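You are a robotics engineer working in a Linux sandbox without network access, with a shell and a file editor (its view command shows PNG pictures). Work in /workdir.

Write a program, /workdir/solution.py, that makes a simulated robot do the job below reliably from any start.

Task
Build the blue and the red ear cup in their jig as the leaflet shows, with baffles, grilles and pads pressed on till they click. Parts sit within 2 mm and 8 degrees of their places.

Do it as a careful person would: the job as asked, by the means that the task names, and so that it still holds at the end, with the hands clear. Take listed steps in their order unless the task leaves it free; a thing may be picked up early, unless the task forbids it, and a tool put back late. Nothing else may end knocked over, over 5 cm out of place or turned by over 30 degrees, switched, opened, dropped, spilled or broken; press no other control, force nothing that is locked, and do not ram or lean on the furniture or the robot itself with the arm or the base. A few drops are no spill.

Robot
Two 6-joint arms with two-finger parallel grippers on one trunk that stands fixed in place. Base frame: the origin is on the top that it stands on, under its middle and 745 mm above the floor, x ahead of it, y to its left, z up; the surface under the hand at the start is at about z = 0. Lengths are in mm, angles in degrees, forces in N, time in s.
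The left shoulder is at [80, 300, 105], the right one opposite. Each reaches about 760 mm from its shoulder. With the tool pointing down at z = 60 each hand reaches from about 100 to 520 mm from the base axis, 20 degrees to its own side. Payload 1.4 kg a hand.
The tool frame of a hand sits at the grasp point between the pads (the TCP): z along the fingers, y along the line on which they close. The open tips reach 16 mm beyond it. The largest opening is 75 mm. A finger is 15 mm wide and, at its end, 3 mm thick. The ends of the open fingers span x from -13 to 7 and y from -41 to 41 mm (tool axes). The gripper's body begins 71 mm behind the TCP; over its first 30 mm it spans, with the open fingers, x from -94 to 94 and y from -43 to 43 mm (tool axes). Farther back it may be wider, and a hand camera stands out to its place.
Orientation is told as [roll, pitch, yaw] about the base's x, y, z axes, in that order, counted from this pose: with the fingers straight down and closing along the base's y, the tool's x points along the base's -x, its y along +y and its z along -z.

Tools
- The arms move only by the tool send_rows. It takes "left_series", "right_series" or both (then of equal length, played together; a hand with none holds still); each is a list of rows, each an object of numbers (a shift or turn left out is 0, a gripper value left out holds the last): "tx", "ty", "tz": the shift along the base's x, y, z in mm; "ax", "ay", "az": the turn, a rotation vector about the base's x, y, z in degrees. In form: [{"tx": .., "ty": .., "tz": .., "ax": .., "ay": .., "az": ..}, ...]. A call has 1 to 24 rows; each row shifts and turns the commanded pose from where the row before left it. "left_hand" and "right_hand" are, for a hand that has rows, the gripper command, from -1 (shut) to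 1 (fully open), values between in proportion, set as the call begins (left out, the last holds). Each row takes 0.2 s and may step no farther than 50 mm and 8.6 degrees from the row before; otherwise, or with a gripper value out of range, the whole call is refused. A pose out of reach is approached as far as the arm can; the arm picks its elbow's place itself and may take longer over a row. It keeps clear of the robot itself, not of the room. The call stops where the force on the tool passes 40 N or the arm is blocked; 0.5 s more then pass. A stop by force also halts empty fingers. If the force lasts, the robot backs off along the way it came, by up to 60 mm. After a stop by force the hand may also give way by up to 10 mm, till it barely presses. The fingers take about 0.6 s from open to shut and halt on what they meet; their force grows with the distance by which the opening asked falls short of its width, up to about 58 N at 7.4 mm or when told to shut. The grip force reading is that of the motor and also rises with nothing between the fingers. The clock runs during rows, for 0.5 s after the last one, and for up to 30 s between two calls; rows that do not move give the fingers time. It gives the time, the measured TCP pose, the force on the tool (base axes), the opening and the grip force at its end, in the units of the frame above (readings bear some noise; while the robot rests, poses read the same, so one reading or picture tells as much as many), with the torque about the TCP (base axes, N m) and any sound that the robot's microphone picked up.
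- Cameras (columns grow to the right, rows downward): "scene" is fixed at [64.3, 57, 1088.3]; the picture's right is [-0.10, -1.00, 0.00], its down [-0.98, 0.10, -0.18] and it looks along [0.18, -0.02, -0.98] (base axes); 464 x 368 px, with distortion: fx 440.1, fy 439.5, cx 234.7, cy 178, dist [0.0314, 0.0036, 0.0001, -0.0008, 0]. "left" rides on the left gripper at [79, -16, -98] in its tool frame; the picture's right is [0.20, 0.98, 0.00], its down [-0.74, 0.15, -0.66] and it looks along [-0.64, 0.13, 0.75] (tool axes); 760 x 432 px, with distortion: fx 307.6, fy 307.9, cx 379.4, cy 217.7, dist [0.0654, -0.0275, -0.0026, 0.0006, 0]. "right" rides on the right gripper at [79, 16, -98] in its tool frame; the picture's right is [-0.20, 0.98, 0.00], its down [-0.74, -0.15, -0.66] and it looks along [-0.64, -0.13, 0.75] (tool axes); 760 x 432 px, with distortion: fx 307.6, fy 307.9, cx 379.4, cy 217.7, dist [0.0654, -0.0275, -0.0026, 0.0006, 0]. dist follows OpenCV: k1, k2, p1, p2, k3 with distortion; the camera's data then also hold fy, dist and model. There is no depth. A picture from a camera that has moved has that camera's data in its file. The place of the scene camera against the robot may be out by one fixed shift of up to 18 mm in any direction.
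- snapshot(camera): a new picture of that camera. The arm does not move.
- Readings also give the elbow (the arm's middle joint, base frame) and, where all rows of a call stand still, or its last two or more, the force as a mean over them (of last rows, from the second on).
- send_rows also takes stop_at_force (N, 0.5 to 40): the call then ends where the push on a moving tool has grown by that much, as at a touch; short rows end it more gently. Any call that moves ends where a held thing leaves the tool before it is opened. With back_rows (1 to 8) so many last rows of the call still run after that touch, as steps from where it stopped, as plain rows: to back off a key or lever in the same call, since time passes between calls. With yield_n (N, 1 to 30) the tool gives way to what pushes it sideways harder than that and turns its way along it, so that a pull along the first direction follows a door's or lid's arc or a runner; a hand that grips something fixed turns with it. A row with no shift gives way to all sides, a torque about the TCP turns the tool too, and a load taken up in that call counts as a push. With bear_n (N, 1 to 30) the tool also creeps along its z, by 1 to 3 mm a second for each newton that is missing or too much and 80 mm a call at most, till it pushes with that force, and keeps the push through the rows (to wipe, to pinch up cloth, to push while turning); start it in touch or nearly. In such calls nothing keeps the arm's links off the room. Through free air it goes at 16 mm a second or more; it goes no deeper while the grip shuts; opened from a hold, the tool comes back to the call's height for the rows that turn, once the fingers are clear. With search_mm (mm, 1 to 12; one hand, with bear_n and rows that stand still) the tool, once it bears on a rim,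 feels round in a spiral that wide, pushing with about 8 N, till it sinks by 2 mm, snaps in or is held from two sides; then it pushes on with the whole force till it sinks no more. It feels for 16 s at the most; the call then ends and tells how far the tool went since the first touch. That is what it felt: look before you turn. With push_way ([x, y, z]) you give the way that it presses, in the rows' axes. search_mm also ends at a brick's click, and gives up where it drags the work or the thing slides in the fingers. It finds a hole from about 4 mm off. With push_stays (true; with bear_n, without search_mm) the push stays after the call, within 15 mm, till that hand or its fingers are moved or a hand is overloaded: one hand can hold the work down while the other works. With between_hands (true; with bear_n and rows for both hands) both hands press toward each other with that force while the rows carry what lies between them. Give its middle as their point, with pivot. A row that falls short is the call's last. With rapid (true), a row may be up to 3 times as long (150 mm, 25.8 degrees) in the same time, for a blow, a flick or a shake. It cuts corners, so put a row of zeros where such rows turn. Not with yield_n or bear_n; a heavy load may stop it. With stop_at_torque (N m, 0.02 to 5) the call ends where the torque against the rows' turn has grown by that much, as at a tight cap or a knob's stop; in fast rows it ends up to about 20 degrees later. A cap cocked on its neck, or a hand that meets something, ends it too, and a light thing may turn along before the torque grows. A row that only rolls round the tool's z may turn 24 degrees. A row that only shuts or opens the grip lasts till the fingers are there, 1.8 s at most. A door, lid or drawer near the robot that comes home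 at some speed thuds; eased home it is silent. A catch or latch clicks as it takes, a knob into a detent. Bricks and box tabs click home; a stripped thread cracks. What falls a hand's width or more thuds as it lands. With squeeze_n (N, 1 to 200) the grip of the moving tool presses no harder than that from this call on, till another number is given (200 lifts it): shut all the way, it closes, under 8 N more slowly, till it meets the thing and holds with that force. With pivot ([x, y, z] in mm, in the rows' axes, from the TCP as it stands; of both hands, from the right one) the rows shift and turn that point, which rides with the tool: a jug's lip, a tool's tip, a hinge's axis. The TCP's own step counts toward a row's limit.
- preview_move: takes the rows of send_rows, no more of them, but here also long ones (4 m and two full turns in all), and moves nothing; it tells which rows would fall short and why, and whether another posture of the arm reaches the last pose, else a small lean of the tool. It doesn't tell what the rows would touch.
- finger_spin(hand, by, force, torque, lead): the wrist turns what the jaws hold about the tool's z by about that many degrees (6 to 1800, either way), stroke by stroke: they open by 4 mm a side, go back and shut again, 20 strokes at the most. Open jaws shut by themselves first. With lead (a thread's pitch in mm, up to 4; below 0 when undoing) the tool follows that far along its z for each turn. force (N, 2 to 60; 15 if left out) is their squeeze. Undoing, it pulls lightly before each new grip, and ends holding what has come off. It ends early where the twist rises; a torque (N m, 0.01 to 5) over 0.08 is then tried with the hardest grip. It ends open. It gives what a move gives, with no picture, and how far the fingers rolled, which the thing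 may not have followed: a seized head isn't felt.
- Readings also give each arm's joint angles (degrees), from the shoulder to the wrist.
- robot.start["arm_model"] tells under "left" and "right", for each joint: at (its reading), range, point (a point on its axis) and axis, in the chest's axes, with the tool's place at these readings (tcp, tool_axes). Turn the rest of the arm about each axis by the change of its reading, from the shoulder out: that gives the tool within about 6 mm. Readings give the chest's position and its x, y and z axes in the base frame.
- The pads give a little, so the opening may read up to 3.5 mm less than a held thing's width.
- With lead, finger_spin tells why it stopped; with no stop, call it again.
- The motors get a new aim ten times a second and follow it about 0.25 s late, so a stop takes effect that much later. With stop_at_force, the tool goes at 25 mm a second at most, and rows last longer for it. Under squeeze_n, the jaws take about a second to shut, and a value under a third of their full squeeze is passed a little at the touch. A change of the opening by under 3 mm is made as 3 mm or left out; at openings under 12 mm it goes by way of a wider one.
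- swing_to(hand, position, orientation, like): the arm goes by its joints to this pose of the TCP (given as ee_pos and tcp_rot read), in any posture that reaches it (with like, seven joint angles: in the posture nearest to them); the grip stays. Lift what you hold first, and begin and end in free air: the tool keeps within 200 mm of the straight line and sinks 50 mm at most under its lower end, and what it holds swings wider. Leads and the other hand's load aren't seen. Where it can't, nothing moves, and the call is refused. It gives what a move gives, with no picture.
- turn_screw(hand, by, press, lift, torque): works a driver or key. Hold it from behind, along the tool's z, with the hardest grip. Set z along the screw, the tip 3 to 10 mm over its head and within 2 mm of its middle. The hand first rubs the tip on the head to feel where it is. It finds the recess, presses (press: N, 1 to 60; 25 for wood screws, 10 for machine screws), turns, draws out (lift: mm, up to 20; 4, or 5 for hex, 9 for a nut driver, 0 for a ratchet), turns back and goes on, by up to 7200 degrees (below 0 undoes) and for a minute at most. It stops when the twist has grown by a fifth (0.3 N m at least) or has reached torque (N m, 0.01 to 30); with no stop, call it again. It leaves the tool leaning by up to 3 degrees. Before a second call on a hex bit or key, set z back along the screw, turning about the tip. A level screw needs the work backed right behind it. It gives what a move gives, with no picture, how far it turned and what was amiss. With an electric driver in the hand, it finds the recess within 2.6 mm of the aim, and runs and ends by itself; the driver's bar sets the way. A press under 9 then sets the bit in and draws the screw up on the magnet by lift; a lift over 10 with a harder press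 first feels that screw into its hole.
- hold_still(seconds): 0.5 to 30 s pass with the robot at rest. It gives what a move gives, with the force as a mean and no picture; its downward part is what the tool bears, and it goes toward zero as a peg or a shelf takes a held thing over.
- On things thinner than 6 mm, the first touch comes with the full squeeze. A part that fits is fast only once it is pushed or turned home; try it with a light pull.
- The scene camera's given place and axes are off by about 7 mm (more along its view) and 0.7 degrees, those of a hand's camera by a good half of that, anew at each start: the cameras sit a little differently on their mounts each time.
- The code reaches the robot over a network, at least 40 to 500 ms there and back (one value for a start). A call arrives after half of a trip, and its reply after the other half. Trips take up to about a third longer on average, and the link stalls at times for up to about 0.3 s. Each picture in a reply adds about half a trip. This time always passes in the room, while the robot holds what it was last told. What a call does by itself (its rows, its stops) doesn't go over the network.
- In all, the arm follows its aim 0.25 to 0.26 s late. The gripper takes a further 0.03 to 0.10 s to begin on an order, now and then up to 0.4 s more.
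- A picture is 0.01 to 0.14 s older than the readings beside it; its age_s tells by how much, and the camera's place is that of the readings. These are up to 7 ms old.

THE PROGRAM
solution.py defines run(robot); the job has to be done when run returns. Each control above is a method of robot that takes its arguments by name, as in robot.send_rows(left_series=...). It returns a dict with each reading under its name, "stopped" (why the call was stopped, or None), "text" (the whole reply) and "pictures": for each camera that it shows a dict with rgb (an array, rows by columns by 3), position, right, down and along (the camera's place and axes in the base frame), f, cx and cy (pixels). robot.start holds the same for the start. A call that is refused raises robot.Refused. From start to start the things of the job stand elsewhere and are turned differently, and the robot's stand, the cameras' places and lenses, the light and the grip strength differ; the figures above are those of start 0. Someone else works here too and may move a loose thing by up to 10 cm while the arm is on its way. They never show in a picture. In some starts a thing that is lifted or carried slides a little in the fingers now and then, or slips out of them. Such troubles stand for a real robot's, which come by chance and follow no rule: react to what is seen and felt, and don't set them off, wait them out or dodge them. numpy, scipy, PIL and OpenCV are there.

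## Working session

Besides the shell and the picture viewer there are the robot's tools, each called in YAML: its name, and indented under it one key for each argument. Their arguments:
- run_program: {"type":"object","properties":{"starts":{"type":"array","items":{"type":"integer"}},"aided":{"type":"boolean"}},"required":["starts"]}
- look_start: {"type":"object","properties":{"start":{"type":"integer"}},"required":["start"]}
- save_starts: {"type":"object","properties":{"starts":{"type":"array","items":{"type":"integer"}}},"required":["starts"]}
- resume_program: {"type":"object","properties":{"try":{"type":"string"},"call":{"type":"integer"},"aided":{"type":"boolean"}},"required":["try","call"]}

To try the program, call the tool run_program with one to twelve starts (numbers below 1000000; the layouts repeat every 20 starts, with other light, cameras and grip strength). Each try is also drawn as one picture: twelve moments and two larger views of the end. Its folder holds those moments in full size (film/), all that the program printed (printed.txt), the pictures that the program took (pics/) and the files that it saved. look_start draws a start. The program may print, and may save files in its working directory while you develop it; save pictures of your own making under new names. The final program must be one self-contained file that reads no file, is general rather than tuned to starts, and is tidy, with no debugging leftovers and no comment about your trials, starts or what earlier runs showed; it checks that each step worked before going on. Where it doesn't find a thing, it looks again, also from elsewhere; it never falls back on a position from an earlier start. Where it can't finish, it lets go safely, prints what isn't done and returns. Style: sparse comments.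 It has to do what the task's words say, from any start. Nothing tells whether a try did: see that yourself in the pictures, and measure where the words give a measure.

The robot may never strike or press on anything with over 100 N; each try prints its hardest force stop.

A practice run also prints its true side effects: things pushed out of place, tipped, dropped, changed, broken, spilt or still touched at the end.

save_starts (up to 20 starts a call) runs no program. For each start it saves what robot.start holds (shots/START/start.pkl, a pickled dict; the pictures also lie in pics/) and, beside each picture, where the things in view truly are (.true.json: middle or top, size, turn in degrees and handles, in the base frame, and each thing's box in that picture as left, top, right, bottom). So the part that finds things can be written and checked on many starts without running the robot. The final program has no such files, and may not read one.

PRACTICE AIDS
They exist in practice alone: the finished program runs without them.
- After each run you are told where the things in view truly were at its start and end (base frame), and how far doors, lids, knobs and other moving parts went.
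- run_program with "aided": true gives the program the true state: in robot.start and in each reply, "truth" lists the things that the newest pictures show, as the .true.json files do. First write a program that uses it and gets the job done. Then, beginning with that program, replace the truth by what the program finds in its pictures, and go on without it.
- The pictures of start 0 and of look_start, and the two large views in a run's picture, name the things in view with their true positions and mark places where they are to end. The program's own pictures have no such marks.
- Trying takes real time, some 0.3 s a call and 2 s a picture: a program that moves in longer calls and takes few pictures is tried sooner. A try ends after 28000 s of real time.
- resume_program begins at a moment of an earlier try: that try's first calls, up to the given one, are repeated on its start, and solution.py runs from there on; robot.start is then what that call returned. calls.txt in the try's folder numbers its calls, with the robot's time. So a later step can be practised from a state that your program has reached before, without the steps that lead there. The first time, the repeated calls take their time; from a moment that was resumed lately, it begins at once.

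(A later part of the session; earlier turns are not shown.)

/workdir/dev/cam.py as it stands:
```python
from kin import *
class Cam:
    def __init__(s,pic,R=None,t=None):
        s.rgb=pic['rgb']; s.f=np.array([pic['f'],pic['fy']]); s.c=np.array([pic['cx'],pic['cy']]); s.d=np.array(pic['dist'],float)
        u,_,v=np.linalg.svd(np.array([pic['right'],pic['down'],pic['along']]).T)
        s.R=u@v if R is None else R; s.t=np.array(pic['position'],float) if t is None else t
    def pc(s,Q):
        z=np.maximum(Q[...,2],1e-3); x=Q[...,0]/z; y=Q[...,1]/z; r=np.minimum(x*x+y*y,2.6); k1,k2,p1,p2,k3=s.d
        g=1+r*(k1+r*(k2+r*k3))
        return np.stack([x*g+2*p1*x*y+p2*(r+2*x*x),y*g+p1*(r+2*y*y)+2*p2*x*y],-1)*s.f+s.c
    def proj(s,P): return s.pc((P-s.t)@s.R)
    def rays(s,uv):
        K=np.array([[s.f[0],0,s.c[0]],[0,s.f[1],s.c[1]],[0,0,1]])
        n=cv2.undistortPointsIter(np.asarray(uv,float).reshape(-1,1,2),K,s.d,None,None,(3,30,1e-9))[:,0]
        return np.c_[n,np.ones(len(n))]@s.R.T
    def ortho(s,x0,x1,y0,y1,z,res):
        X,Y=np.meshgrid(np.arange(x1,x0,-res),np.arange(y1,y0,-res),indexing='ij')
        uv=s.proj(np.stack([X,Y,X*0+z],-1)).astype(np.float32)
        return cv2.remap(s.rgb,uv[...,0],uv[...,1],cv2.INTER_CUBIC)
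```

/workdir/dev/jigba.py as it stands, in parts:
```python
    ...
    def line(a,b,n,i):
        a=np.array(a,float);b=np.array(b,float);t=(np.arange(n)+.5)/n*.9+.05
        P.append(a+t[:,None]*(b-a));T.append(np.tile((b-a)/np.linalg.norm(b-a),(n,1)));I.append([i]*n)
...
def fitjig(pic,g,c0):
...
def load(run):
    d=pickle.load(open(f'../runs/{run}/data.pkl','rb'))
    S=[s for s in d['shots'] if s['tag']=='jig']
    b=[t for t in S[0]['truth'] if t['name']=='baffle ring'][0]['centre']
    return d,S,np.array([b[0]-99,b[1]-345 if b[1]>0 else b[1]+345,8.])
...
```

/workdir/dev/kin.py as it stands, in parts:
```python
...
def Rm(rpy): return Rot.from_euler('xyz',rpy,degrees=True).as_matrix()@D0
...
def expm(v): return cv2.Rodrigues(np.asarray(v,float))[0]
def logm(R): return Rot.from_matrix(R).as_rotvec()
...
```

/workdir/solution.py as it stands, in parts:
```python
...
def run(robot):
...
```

```bash
cd /workdir/dev; cat ../runs/010_start4/log.txt | cut -c1-200; cat > /tmp/an.py <<'E'
import sys; sys.path.insert(0,'/workdir/dev')
from jigba import *
d=pickle.load(open('../runs/010_start4/data.pkl','rb'))
g={'W': 52.2, 'L': 110.2, 'ny': 55.0, 'nx': 0.0, 'ro': 33.85, 'ri': 29.25, 'rb': 26.6, 'hh': 6.85, 'l0': -50, 'l1': -36.1, 'lw': 17.95, 'ly': 55.1}
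g={a:b*52/55 for a,b in g.items()}
k=Kin(d['start'],'left')
for j in range(6):
    S=[s for s in d['shots'] if s['tag']=='j%d'%j]; o=[]
    for s in S:
        f=fitjig(s['pic'],g,np.array([300,65,8.])); c0=Cam(s['pic'])
        q=np.array(s['r']['left_joint angles'])[J]; Jm=k.fk(q,True)[2]; a=Jm[3:,j]
        if not o: Rr,Rt,qc0=c0.R,f[0].R,s['qc'][j]
        x=np.degrees(logm(c0.R@Rr.T))@a; y=np.degrees(logm(f[0].R@Rt.T))@a
        o.append((s['qc'][j]-qc0,x,y-x))
    print(j);print(np.array(o).T)
L=[(255*(s['pic']['rgb'][::-1,::-1,::-1][60:360,30:430]/255)**.6).astype(np.uint8) for s in d['shots'] if s['tag']=='finger']
L=[cv2.resize(l,None,fx=1.3,fy=1.3) for l in L]
cv2.imwrite('/tmp/c.png',np.vstack([np.hstack(L[i:i+3]) for i in (0,3)]))
E
python3 /tmp/an.py
```

```text
GO left [330. 100.  95.] [  0.   0. -25.] -> [325.3, 103.1, 95.7] [-0.7, 0.5, -25.5] [-6.5, 4.6, -1.5] 75.1 2.7 None
real 100.53695225715637
GO left [290.  60.  90.] [  0.   0. -30.] -> [290.2, 60.9, 86.6] [0.5, 1.0, -30.7] [4.8, -5.2, 2.4] 75.1 146.8 None
GO right [ 260. -200.  100.] [  0. -20.  40.] -> [258.1, -203.5, 101.9] [0.2, -18.8, 38.9] [3.4, 0.1, 3.1] 75.1 149.2 None
GO right [280. -75.  95.] [ -0. -55.  50.] -> [280.3, -76.4, 97.7] [-0.3, -54.6, 50.5] [2.4, -1.1, 2.7] 0.0 151.7 None
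GO left [250.  30.  65.] [  0.   0. -30.] -> [250.2, 30.5, 60.4] [0.5, 0.9, -30.8] [5.1, -6.2, 0.1] 0.0 154.0 None
GO left [250.  30.  65.] [  0.   0. -30.] -> [250.7, 32.2, 60.0] [0.7, 1.0, -30.3] [3.2, -4.5, 0.8] 74.9 157.8 None
SKIP [250.  30.  65.] left hand would fall short: row 5, 6 (row 5: the arm would meet the other arm; short by 1.0 mm and 7.0 degrees; no clear posture reaches the last pose
SKIP [250.  30.  65.] left hand would fall short: row 5, 6, 7, 8, 9, 10, 11, 12 (row 5: the arm would meet the other arm; short by 1.0 mm and 7.0 degrees; no clear posture 
SKIP [250.  30.  65.] left hand would fall short: row 5, 6, 7, 8, 9, 10, 11, 12 (row 5: the arm would meet the other arm; short by 1.0 mm and 7.0 degrees; no clear posture 
GO left [260.  40.  65.] [ 0.  0. 15.] -> [260.1, 40.4, 61.3] [1.0, 0.1, 13.9] [4.0, -5.2, 0.3] 37.8 163.0 None
GO left [260.  40.  65.] [ 0.  0. 50.] -> [260.5, 40.3, 60.8] [1.0, -0.5, 49.0] [4.9, -5.5, 1.6] 0.0 166.9 None
0
[[ 0.   -1.45 -1.9  -2.2  -2.5  -2.9  -1.45 -1.6  -1.3  -1.   -0.5   0.   -1.45]
 [ 0.   -0.68 -1.26 -1.42 -1.71 -2.23 -1.5  -1.5  -1.51 -1.17 -0.69 -0.22 -0.88]
 [ 0.    0.35  0.36  0.34  0.36  0.32  0.02  0.02  0.01 -0.02 -0.03 -0.01  0.34]]
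1
[[ 0.   -2.15 -3.3  -3.6  -3.9  -4.3  -2.15 -1.6  -1.3  -1.   -0.5   0.   -2.15]
 [ 0.   -0.08 -0.87 -1.27 -1.68 -2.03 -1.97 -1.89 -1.4  -1.42 -0.96 -0.42 -0.47]
 [ 0.    0.05  0.09  0.07  0.12  0.16  0.08 -0.01 -0.07 -0.05  0.01 -0.02  0.03]]
2
[[ 0.   -2.   -3.   -3.3  -3.6  -4.   -2.   -1.6  -1.3  -1.   -0.5   0.   -2.  ]
 [ 0.   -1.18 -1.69 -2.03 -2.54 -3.19 -1.97 -1.49 -1.22 -0.96 -0.78 -0.13 -0.54]
 [ 0.   -0.03  0.03  0.05  0.01 -0.03  0.01 -0.02 -0.02  0.03 -0.07  0.03  0.03]]
3
[[ 0.   -1.6  -2.2  -2.5  -2.8  -3.2  -1.6  -1.6  -1.3  -1.   -0.5   0.   -1.6 ]
 [ 0.   -0.55 -1.03 -1.57 -2.13 -2.46 -2.27 -2.3  -1.77 -1.6  -0.73 -0.74 -1.24]
 [ 0.    0.24  0.28  0.21  0.23  0.2   0.03  0.02  0.03  0.05 -0.01 -0.04  0.23]]
4
[[ 0.   -1.7  -2.4  -2.7  -3.   -3.4  -1.7  -1.6  -1.3  -1.   -0.5   0.   -1.7 ]
 [ 0.   -0.24 -0.77 -1.08 -1.55 -1.55 -1.35 -1.35 -1.07 -0.85 -0.41  0.39 -0.16]
 [ 0.    0.24  0.28  0.26  0.27  0.27  0.05  0.05  0.01  0.03  0.03  0.03  0.23]]
5
[[ 0.   -1.7  -2.4  -2.7  -3.   -3.4  -1.7  -1.6  -1.3  -1.   -0.5   0.   -1.7 ]
 [ 0.   -0.33 -1.22 -1.23 -1.54 -1.9  -1.8  -1.43 -1.42 -1.1  -0.73 -0.13 -0.5 ]
 [ 0.    0.14  0.17  0.16  0.2   0.2   0.11  0.04  0.03  0.03  0.12  0.12  0.14]]Traceback (most recent call last):
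  File "/tmp/an.py", line 18, in <module>
    cv2.imwrite('/tmp/c.png',np.vstack([np.hstack(L[i:i+3]) for i in (0,3)]))
                             ~~~~~~~~~^^^^^^^^^^^^^^^^^^^^^^^^^^^^^^^^^^^^^^
    return _nx.concatenate(arrs, 0, dtype=dtype, casting=casting)
           ~~~~~~~~~~~~~~~^^^^^^^^^^^^^^^^^^^^^^^^^^^^^^^^^^^^^^^
ValueError: all the input array dimensions except for the concatenation axis must match exactly, but along dimension 1, the array at index 0 has size 1560 and the array at index 1 has size 520
```

View /tmp/c.png

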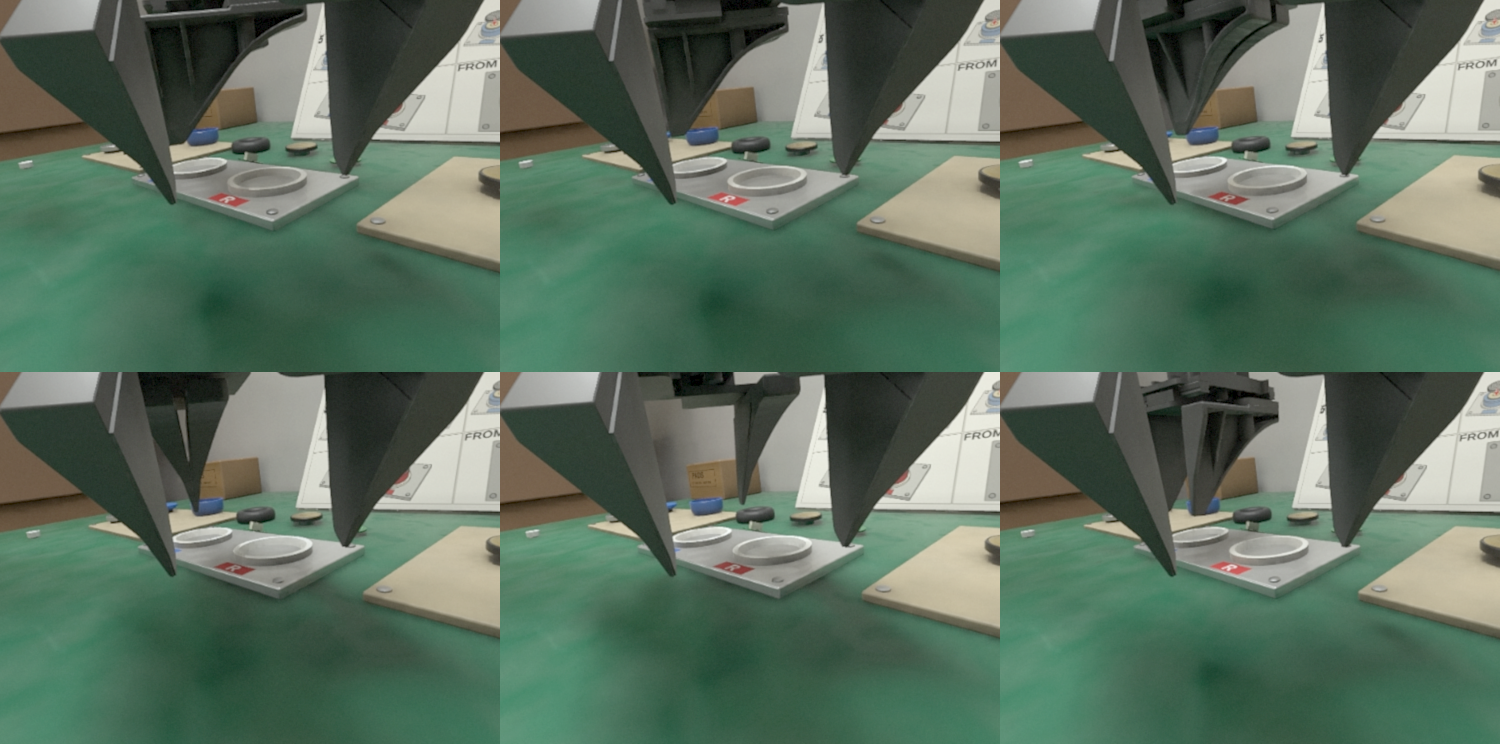

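```bash
cd /workdir/dev; python3 - <<'E'
from cam import *
d=pickle.load(open('../runs/010_start4/data.pkl','rb'))
L=[(255*(s['pic']['rgb'][::-1,::-1,::-1][100:400,30:430]/255)**.6).astype(np.uint8) for s in d['shots'] if s['tag']=='finger']
L=[cv2.resize(l,None,fx=1.5,fy=1.5,interpolation=cv2.INTER_CUBIC) for l in L]
cv2.imwrite('/tmp/c.png',np.vstack([np.hstack(L[i:i+2]) for i in (0,2)]))
E
```

```text
(no output)
```

View /tmp/c.png

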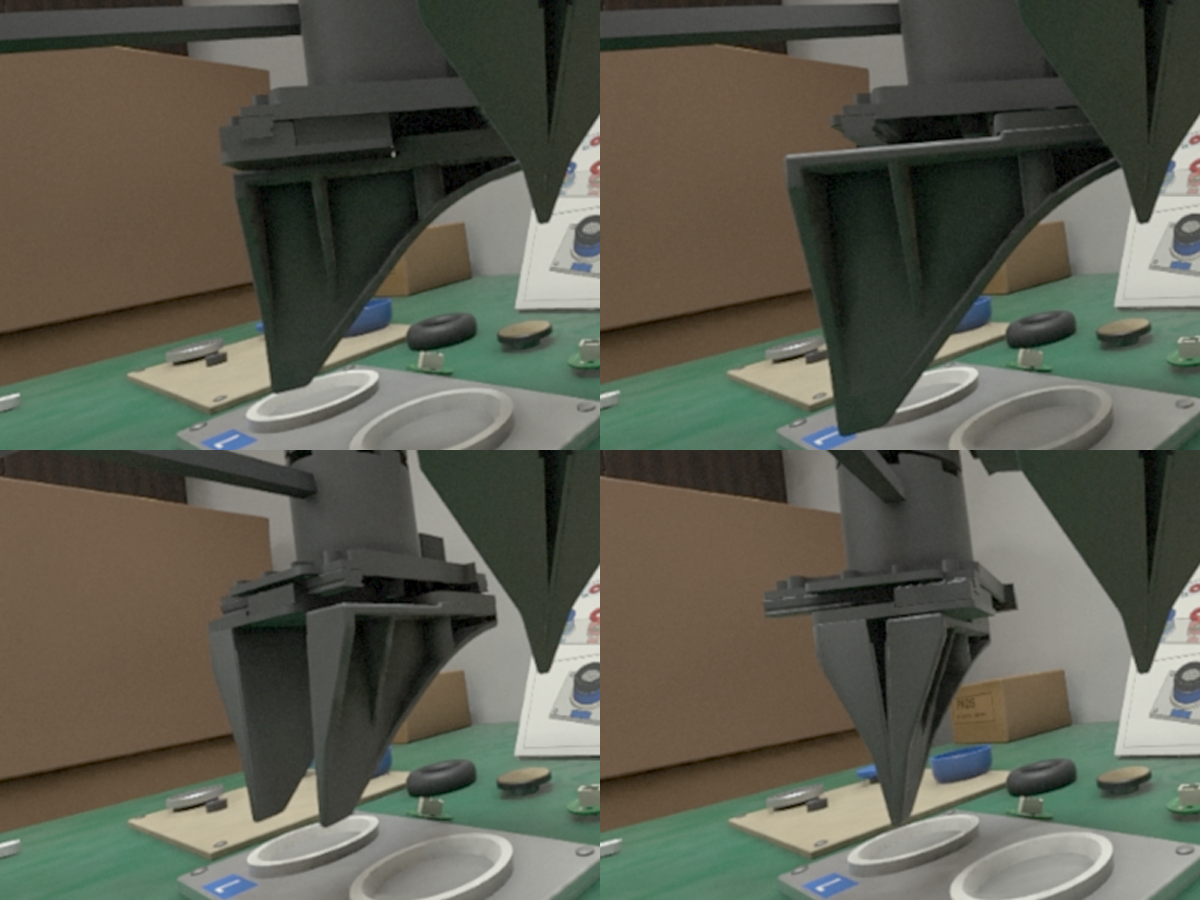

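```bash
cd /workdir/dev; python3 - <<'E'
from cam import *
d=pickle.load(open('../runs/006_start4/data.pkl','rb'))
o=[]
for h in('left','right'):
    m=np.mean([s['pic']['rgb'] for s in d['shots'] if s['h']==h and s['tag']=='jig'],0)
    m=(255*(m/255)**.6).astype(np.uint8)[:,:,::-1].copy()
    m=cv2.resize(m[130:432,40:720],None,fx=2,fy=2,interpolation=cv2.INTER_CUBIC)
    for x in range(50,720,50): cv2.putText(m,str(x),(int((x-40)*2),12),0,.4,(0,255,255)); cv2.line(m,(int((x-40)*2),0),(int((x-40)*2),20),(0,255,255))
    for y in range(150,432,50): cv2.putText(m,str(y),(0,(y-130)*2),0,.4,(0,255,255)); cv2.line(m,(0,(y-130)*2),(40,(y-130)*2),(0,255,255))
    o.append(m)
cv2.imwrite('/tmp/c.png',np.vstack(o))
E
```

```text
(no output)
```

View /tmp/c.png

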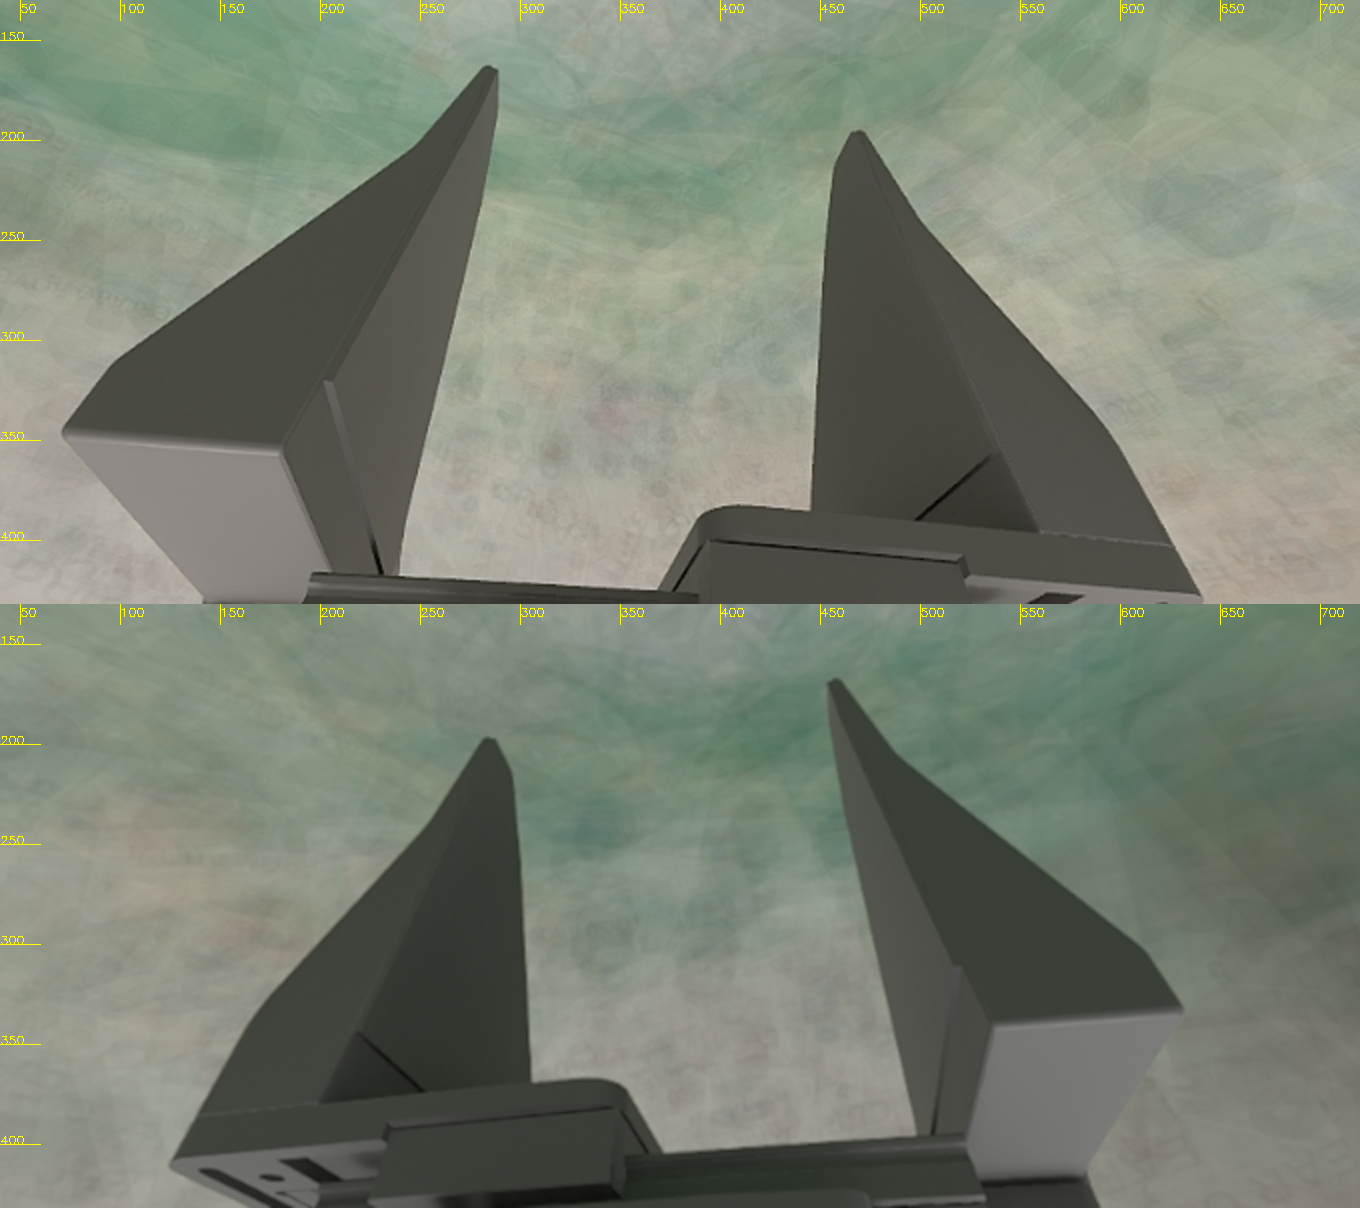

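```bash
cd /workdir/dev; cat > fingfit.py <<'E'
from cam import *
from scipy.optimize import least_squares
from scipy.ndimage import gaussian_filter1d
np.set_printoptions(precision=2,suppress=True,linewidth=200)
sets={}
def add(key,pics,r,h):
    p=dict(pics[0]); p['rgb']=np.mean([x['rgb'] for x in pics],0).astype(np.float32)
    sets.setdefault(key,[]).append((p,r[h+'_finger_gap']))
for run in('006_start4','006_start0'):
    d=pickle.load(open(f'../runs/{run}/data.pkl','rb'))
    for h in('left','right'):
        S=[s for s in d['shots'] if s['h']==h and s['tag']=='jig']; add((run[-1],h),[s['pic'] for s in S],S[0]['r'],h)
    for s in d['shots']:
        if s['tag']=='leaf': add((run[-1],'right'),[s['pic']],s['r'],'right')
for run in('009_start4','010_start4'):
    d=pickle.load(open(f'../runs/{run}/data.pkl','rb'))
    for s in d['shots']:
        if s['tag']=='own': add(('4','left'),[s['pic']],s['r'],'left')
d=pickle.load(open(f'../runs/006_start4/data.pkl','rb'))
M={}
for h in('left','right'):
    S=[s for s in d['shots'] if s['h']==h and s['tag']=='jig']
    Rs=[Rm(s['r'][h+'_tcp_rot']).T@Cam(s['pic']).R for s in S]; ts=[Rm(s['r'][h+'_tcp_rot']).T@(s['pic']['position']-s['r'][h+'_ee_pos']) for s in S]
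    M[h]=(Rot.from_matrix(Rs).mean().as_matrix(),np.median(ts,0)); print(h,M[h][0].round(4).tolist(),M[h][1])
V0=np.array([[14,22,-45],[9,6,-4],[6,2.5,16],[6,0,16],[-6,0,16],[-40,1.5,-32.]])
NS=[14,8,2,4,20]
def pts(V,gap):
    P=[];T=[]
    for s in(1,-1):
        W=(V+[0,gap/2,0])*[1,s,1]
        for i,n in enumerate(NS):
            if gap<30 and i>2: continue
            t=(np.arange(n)+.5)/n*(.8 if i else .7)+(.1 if i else .25)
            P.append(W[i]+t[:,None]*(W[i+1]-W[i]));T.append(np.tile((W[i+1]-W[i])*s,(n,1)))
    return np.vstack(P),np.vstack(T)
keys=list(sets)
def unpack(x): return V0+x[:18].reshape(6,3),{k:(expm(np.radians(x[18+6*i:21+6*i]))@M[k[1]][0],M[k[1]][1]+x[21+6*i:24+6*i]) for i,k in enumerate(keys)}
x=np.zeros(18+6*len(keys))
pri=np.r_[[10,10,.01, 5,5,5, 2,2,.3, .01,.01,.01, 5,.2,.5, 10,3,.01],np.tile([.3,.3,.3,4,4,4],len(keys))]
for L in(20,12,6,4,3,2,2):
    V,C=unpack(x); obs=[]
    for k in keys:
        for p,gap in sets[k]:
            c=Cam(p,*C[k]); P,T=pts(V,gap); uv=c.proj(P); t=c.proj(P+T*.01)-uv; t/=np.linalg.norm(t,axis=1)[:,None]; n=np.c_[t[:,1],-t[:,0]]
            s=np.arange(-L-2,L+2.01,.5); X=(uv[:,None]+s[None,:,None]*n[:,None]).astype(np.float32)
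            pr=cv2.remap(c.rgb[...,1],X[...,0],X[...,1],cv2.INTER_CUBIC); g=gaussian_filter1d(pr,1.2,axis=1,order=1)*2
            g=g*np.sign(g.sum()); g[:,:4]=0;g[:,-4:]=0
            j=np.clip(np.argmax(g,1),1,len(s)-2); r=np.arange(len(j)); a,b,cc=g[r,j-1],g[r,j],g[r,j+1]
            dd=s[j]+.25*(a-cc)/np.minimum(a-2*b+cc,-1e-6); ok=(b>5)&(abs(dd)<L)
            obs.append((k,c,gap,uv+dd[:,None]*n,n,ok))
    def res(x):
        V,C=unpack(x); e=[]
        for k,c,gap,m,n,ok in obs:
            c.R,c.t=C[k]; e.append(((c.proj(pts(V,gap)[0])-m)*n).sum(1)[ok])
        return np.r_[np.concatenate(e),x/pri*.3]
    x=least_squares(res,x,loss='soft_l1',f_scale=.3).x; e=res(x); print(L,len(e),np.median(abs(e)),np.mean(abs(e)>.5))
V,C=unpack(x); print(V); print({k:x[18+6*i:24+6*i] for i,k in enumerate(keys)})
E
python3 fingfit.py
```

```text
left [[0.203, -0.7384, -0.6431], [0.9792, 0.1533, 0.133], [0.0004, -0.6567, 0.7541]] [ 78.87 -16.58 -98.46]
right [[-0.2022, -0.7389, -0.6428], [0.9793, -0.1522, -0.1331], [0.0005, -0.6564, 0.7544]] [ 78.47  16.37 -97.76]
20 1625 0.6195787233761546 0.5624615384615385
12 1664 0.2727437779045365 0.2824519230769231
6 1628 0.19732880957863952 0.21621621621621623
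4 1676 0.16680309069253862 0.17780429594272076
3 1676 0.16499903269474625 0.17362768496420047
2 1674 0.16488087130365117 0.17264038231780168
2 1674 0.16373430011894788 0.16905615292712067
[[  8.22  19.37 -45.  ]
 [  7.87   6.4  -13.37]
 [  7.28   1.79  14.1 ]
 [  6.    -0.    16.  ]
 [ -5.98  -0.78  14.1 ]
 [-46.59   1.45 -32.  ]]
{('4', 'left'): array([ 0.11,  0.07,  0.14, -2.13,  1.99,  6.93]), ('4', 'right'): array([-0.39,  0.06, -0.58,  2.69,  2.95,  0.6 ]), ('0', 'left'): array([ 0.06,  0.06,  0.39,  5.82,  1.22, -1.68]), ('0', 'right'): array([ 0.1 , -0.14, -0.24, -5.67, -6.04,  3.21])}
```

```bash
cd /workdir/dev; python3 - <<'E'
s=open('fingfit.py').read()
s=s.replace("V0=np.array([[14,22,-45],[9,6,-4],[6,2.5,16],[6,0,16],[-6,0,16],[-40,1.5,-32.]])","V0=np.array([[8,19,-43],[7.8,6.4,-11],[6,2.,16],[6,0,16],[-6,0,16],[-44,1.5,-30.]])")
s=s.replace("[10,10,.01, 5,5,5, 2,2,.3, .01,.01,.01, 5,.2,.5, 10,3,.01]","[10,10,.01, 5,5,5, .01,2,.01, .01,.5,.01, 5,.5,.01, 10,3,.01]")
s+='''
k0=0
for k,c,gap,m,n,ok in obs:
    c.R,c.t=C[k]; e=((c.proj(pts(V,gap)[0])-m)*n).sum(1); e[~ok]=np.nan
    segs=np.split(e,np.cumsum([n for s in(0,1) for i,n in enumerate(NS) if gap>=30 or i<=2])[:-1])
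    print(k,gap,' '.join('%.1f/%.1f'%(s[0],s[-1]) for s in segs))
'''
open('fingfit.py','w').write(s)
E
python3 fingfit.py | tail -36
```

```text
4 1686 0.15462361510336847 0.18149466192170818
3 1678 0.15256019912535126 0.1799761620977354
2 1677 0.15030903936312257 0.17829457364341086
2 1678 0.14940757476034214 0.17759237187127533
[[  6.91  19.35 -43.  ]
 [  6.65   6.39 -11.55]
 [  6.     1.78  16.  ]
 [  6.    -0.64  16.  ]
 [ -7.04  -0.79  16.  ]
 [-47.44   1.37 -30.  ]]
{('4', 'left'): array([ 0.06,  0.08,  0.13, -3.4 ,  1.93,  8.79]), ('4', 'right'): array([-0.34,  0.  , -0.57,  1.48,  3.03,  2.55]), ('0', 'left'): array([0.04, 0.06, 0.46, 4.6 , 1.38, 0.21]), ('0', 'right'): array([ 0.12, -0.15, -0.24, -6.92, -6.01,  5.08])}
('4', 'left') 75.1 -0.3/-0.2 -0.4/0.1 -0.0/-0.9 0.1/0.0 -0.5/-0.2 -0.4/0.1 -0.0/0.3 0.2/-0.6 0.3/-0.2 -0.0/-0.3
('4', 'left') 75.1 -0.5/-0.2 -0.4/0.1 -0.0/-0.8 0.1/0.1 -0.5/-0.1 -0.3/0.1 0.0/0.2 0.0/-0.7 0.2/nan -0.1/-0.2
('4', 'left') 0.0 0.0/-0.1 -0.1/-0.2 0.0/-0.0 -0.1/-0.1 0.3/-0.0 -0.3/-0.0
('4', 'left') 0.0 0.0/-0.1 -0.1/-0.2 0.0/-0.1 -0.3/-0.1 0.3/0.0 -0.3/-0.0
('4', 'left') 0.0 -0.8/nan 1.8/-0.4 -0.1/-0.1 -1.1/-0.4 -0.8/-0.0 -0.3/-0.0
('4', 'left') 75.1 -0.2/-0.2 -0.4/0.1 -0.1/-0.8 0.2/0.0 -0.4/-0.2 -0.3/0.1 -0.1/0.4 0.2/-0.5 0.2/-0.5 -0.2/-0.2
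('4', 'left') 38.0 1.2/0.9 0.8/1.9 -0.1/-1.0 -0.7/-0.9 -1.1/nan 1.3/1.2 1.5/1.5 0.2/-0.9 -0.8/-1.6 -0.5/-0.6
('4', 'left') 38.0 1.3/1.0 0.8/0.8 -0.2/-0.7 nan/-0.8 -1.1/-1.1 1.2/1.2 1.8/1.3 0.1/-1.0 -0.9/-1.8 -0.7/-0.6
('4', 'left') 0.0 -0.1/-0.1 -0.2/-0.2 0.1/-0.1 -0.2/-0.1 0.3/0.0 -0.3/-0.0
('4', 'left') 74.9 -0.4/1.9 -0.3/-0.1 -0.0/-1.0 0.2/0.1 -0.4/-0.0 -0.2/0.1 -0.0/nan nan/nan nan/-0.0 -0.1/0.0
('4', 'left') 37.8 1.1/1.0 1.0/1.1 -0.1/-1.0 -0.7/-1.0 0.8/1.9 1.3/1.2 1.4/1.5 0.2/-0.9 -0.9/-1.6 -0.5/-0.7
('4', 'left') 0.0 0.1/-0.1 -0.2/-0.3 -0.0/-0.0 -0.3/-0.2 0.2/-0.1 -0.3/-0.0
('4', 'right') 75.1 -0.0/0.1 0.2/0.3 0.5/-0.2 -0.4/-0.1 -0.1/0.0 -0.3/-0.1 -0.3/0.2 0.2/-0.6 0.4/-0.0 -0.7/-0.4
('4', 'right') 0.0 0.1/-0.1 0.0/-0.2 0.1/0.4 0.1/-0.0 -0.2/-0.1 0.2/0.3
('4', 'right') 0.0 -0.0/-0.1 0.0/-0.2 -0.0/0.3 -0.2/-0.1 -0.2/-0.0 0.1/0.2
('4', 'right') 0.0 0.2/-0.0 0.5/-0.2 -0.1/0.3 0.1/-0.0 -0.2/-0.0 0.1/0.2
('4', 'right') 0.0 0.1/-0.1 0.0/1.0 -0.5/0.2 0.2/0.0 -0.3/-0.1 0.1/0.1
('4', 'right') 0.0 0.0/-0.1 -0.1/-0.1 -0.0/0.3 0.1/-0.0 -0.3/-0.1 0.1/0.2
('0', 'left') 74.9 -0.0/-0.1 -0.1/0.0 -0.1/-1.0 0.1/-0.0 -0.5/-0.2 -0.2/0.1 0.1/0.4 0.5/-0.5 0.1/-0.3 -0.4/-0.2
('0', 'right') 74.9 0.0/0.2 0.1/0.4 0.5/-0.5 0.5/0.0 -0.3/-0.0 -0.1/-0.0 -0.2/0.2 0.3/-0.4 0.3/-0.0 -0.6/-0.3
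('0', 'right') 0.0 0.0/-0.2 -0.0/-0.0 -0.2/-0.4 0.0/-0.1 -0.0/-0.3 -0.0/-0.4
('0', 'right') 0.0 0.3/-0.0 -0.0/-0.0 -0.1/1.8 0.0/-0.1 -0.1/-0.3 0.1/1.8
('0', 'right') 0.0 -0.0/-0.1 -0.0/-1.1 0.0/0.9 0.0/-0.2 0.0/-0.3 0.3/0.7
('0', 'right') 0.0 -0.0/-0.1 -0.0/-0.0 0.1/0.1 0.1/-0.1 -0.0/-0.3 0.3/0.1
('0', 'right') 0.0 -0.0/-0.1 -0.0/-0.2 0.1/0.2 0.1/-0.1 -0.6/-0.4 0.3/0.2
```

```bash
cd /workdir/dev; python3 - <<'E'
s=open('fingfit.py').read()
s=s.replace("def pts(V,gap):\n","G0=[0]\ndef pts(V,gap):\n    if gap<1: gap=G0[0]\n").replace("def unpack(x): return","def unpack(x):\n    G0[0]=x[-1]\n    return").replace("np.zeros(18+6*len(keys))","np.zeros(19+6*len(keys))").replace("len(keys))]\n","len(keys)),5]\n")
s=s.replace("print(V);","print(V,G0);")
open('fingfit.py','w').write(s)
E
python3 fingfit.py | tail -33 | head -17
```

```text
2 1671 0.0830831557139764 0.04727707959305805
[[  6.13  20.63 -43.  ]
 [  6.04   7.63 -11.53]
 [  6.     2.82  16.  ]
 [  6.     0.24  16.  ]
 [ -6.55  -0.23  16.  ]
 [-46.71   1.82 -30.  ]] [np.float64(-2.1656115719177844)]
{('4', 'left'): array([-0.14,  0.33, -0.03, -2.33,  1.02,  6.19]), ('4', 'right'): array([-0.16,  0.22, -0.41,  2.55,  4.01, -0.05]), ('0', 'left'): array([-0.29,  0.41,  0.03,  5.38, -0.34, -2.42]), ('0', 'right'): array([ 0.24,  0.11, -0.15, -6.05, -5.45,  2.41])}
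('4', 'left') 75.1 -0.0/0.0 -0.1/0.1 0.1/-0.8 0.1/-0.4 -0.8/-0.0 -0.1/0.1 -0.1/-0.0 0.3/-0.5 0.4/-0.4 -0.4/-0.6
('4', 'left') 75.1 -0.1/0.1 -0.1/0.1 0.1/-0.7 0.1/-0.3 -0.7/-0.0 -0.1/0.1 -0.0/-0.1 0.1/-0.7 0.2/nan -0.3/-0.6
('4', 'left') 0.0 -0.1/-0.0 0.0/-0.0 0.2/0.1 0.1/-0.0 0.4/0.2 -0.1/0.0
('4', 'left') 0.0 -0.1/-0.0 -0.0/-0.1 0.2/0.1 -0.0/-0.0 0.4/0.2 -0.1/0.0
('4', 'left') 0.0 nan/nan 1.8/-0.2 0.0/0.1 -0.2/-0.3 -0.7/0.2 -0.1/0.0
('4', 'left') 75.1 -0.1/0.6 -0.1/0.1 0.0/-0.7 0.1/-0.3 -0.6/0.0 -0.1/0.1 -0.1/0.1 0.2/-0.3 0.3/-0.4 -0.6/-0.6
('4', 'left') 38.0 0.1/0.2 0.0/-0.1 0.2/-0.7 0.3/-0.4 -0.4/nan -0.0/0.0 0.0/-0.0 0.2/-0.5 0.2/-0.9 -0.1/-0.3
('4', 'left') 38.0 0.0/0.2 -0.0/-0.2 0.2/-0.8 nan/-0.4 -0.4/-0.1 -0.0/0.0 0.6/-0.2 0.2/-0.4 0.1/-1.3 -0.1/-0.3
('4', 'left') 0.0 -0.1/0.0 -0.0/-0.0 0.3/0.1 -0.0/-0.0 0.4/0.2 -0.1/0.0
```

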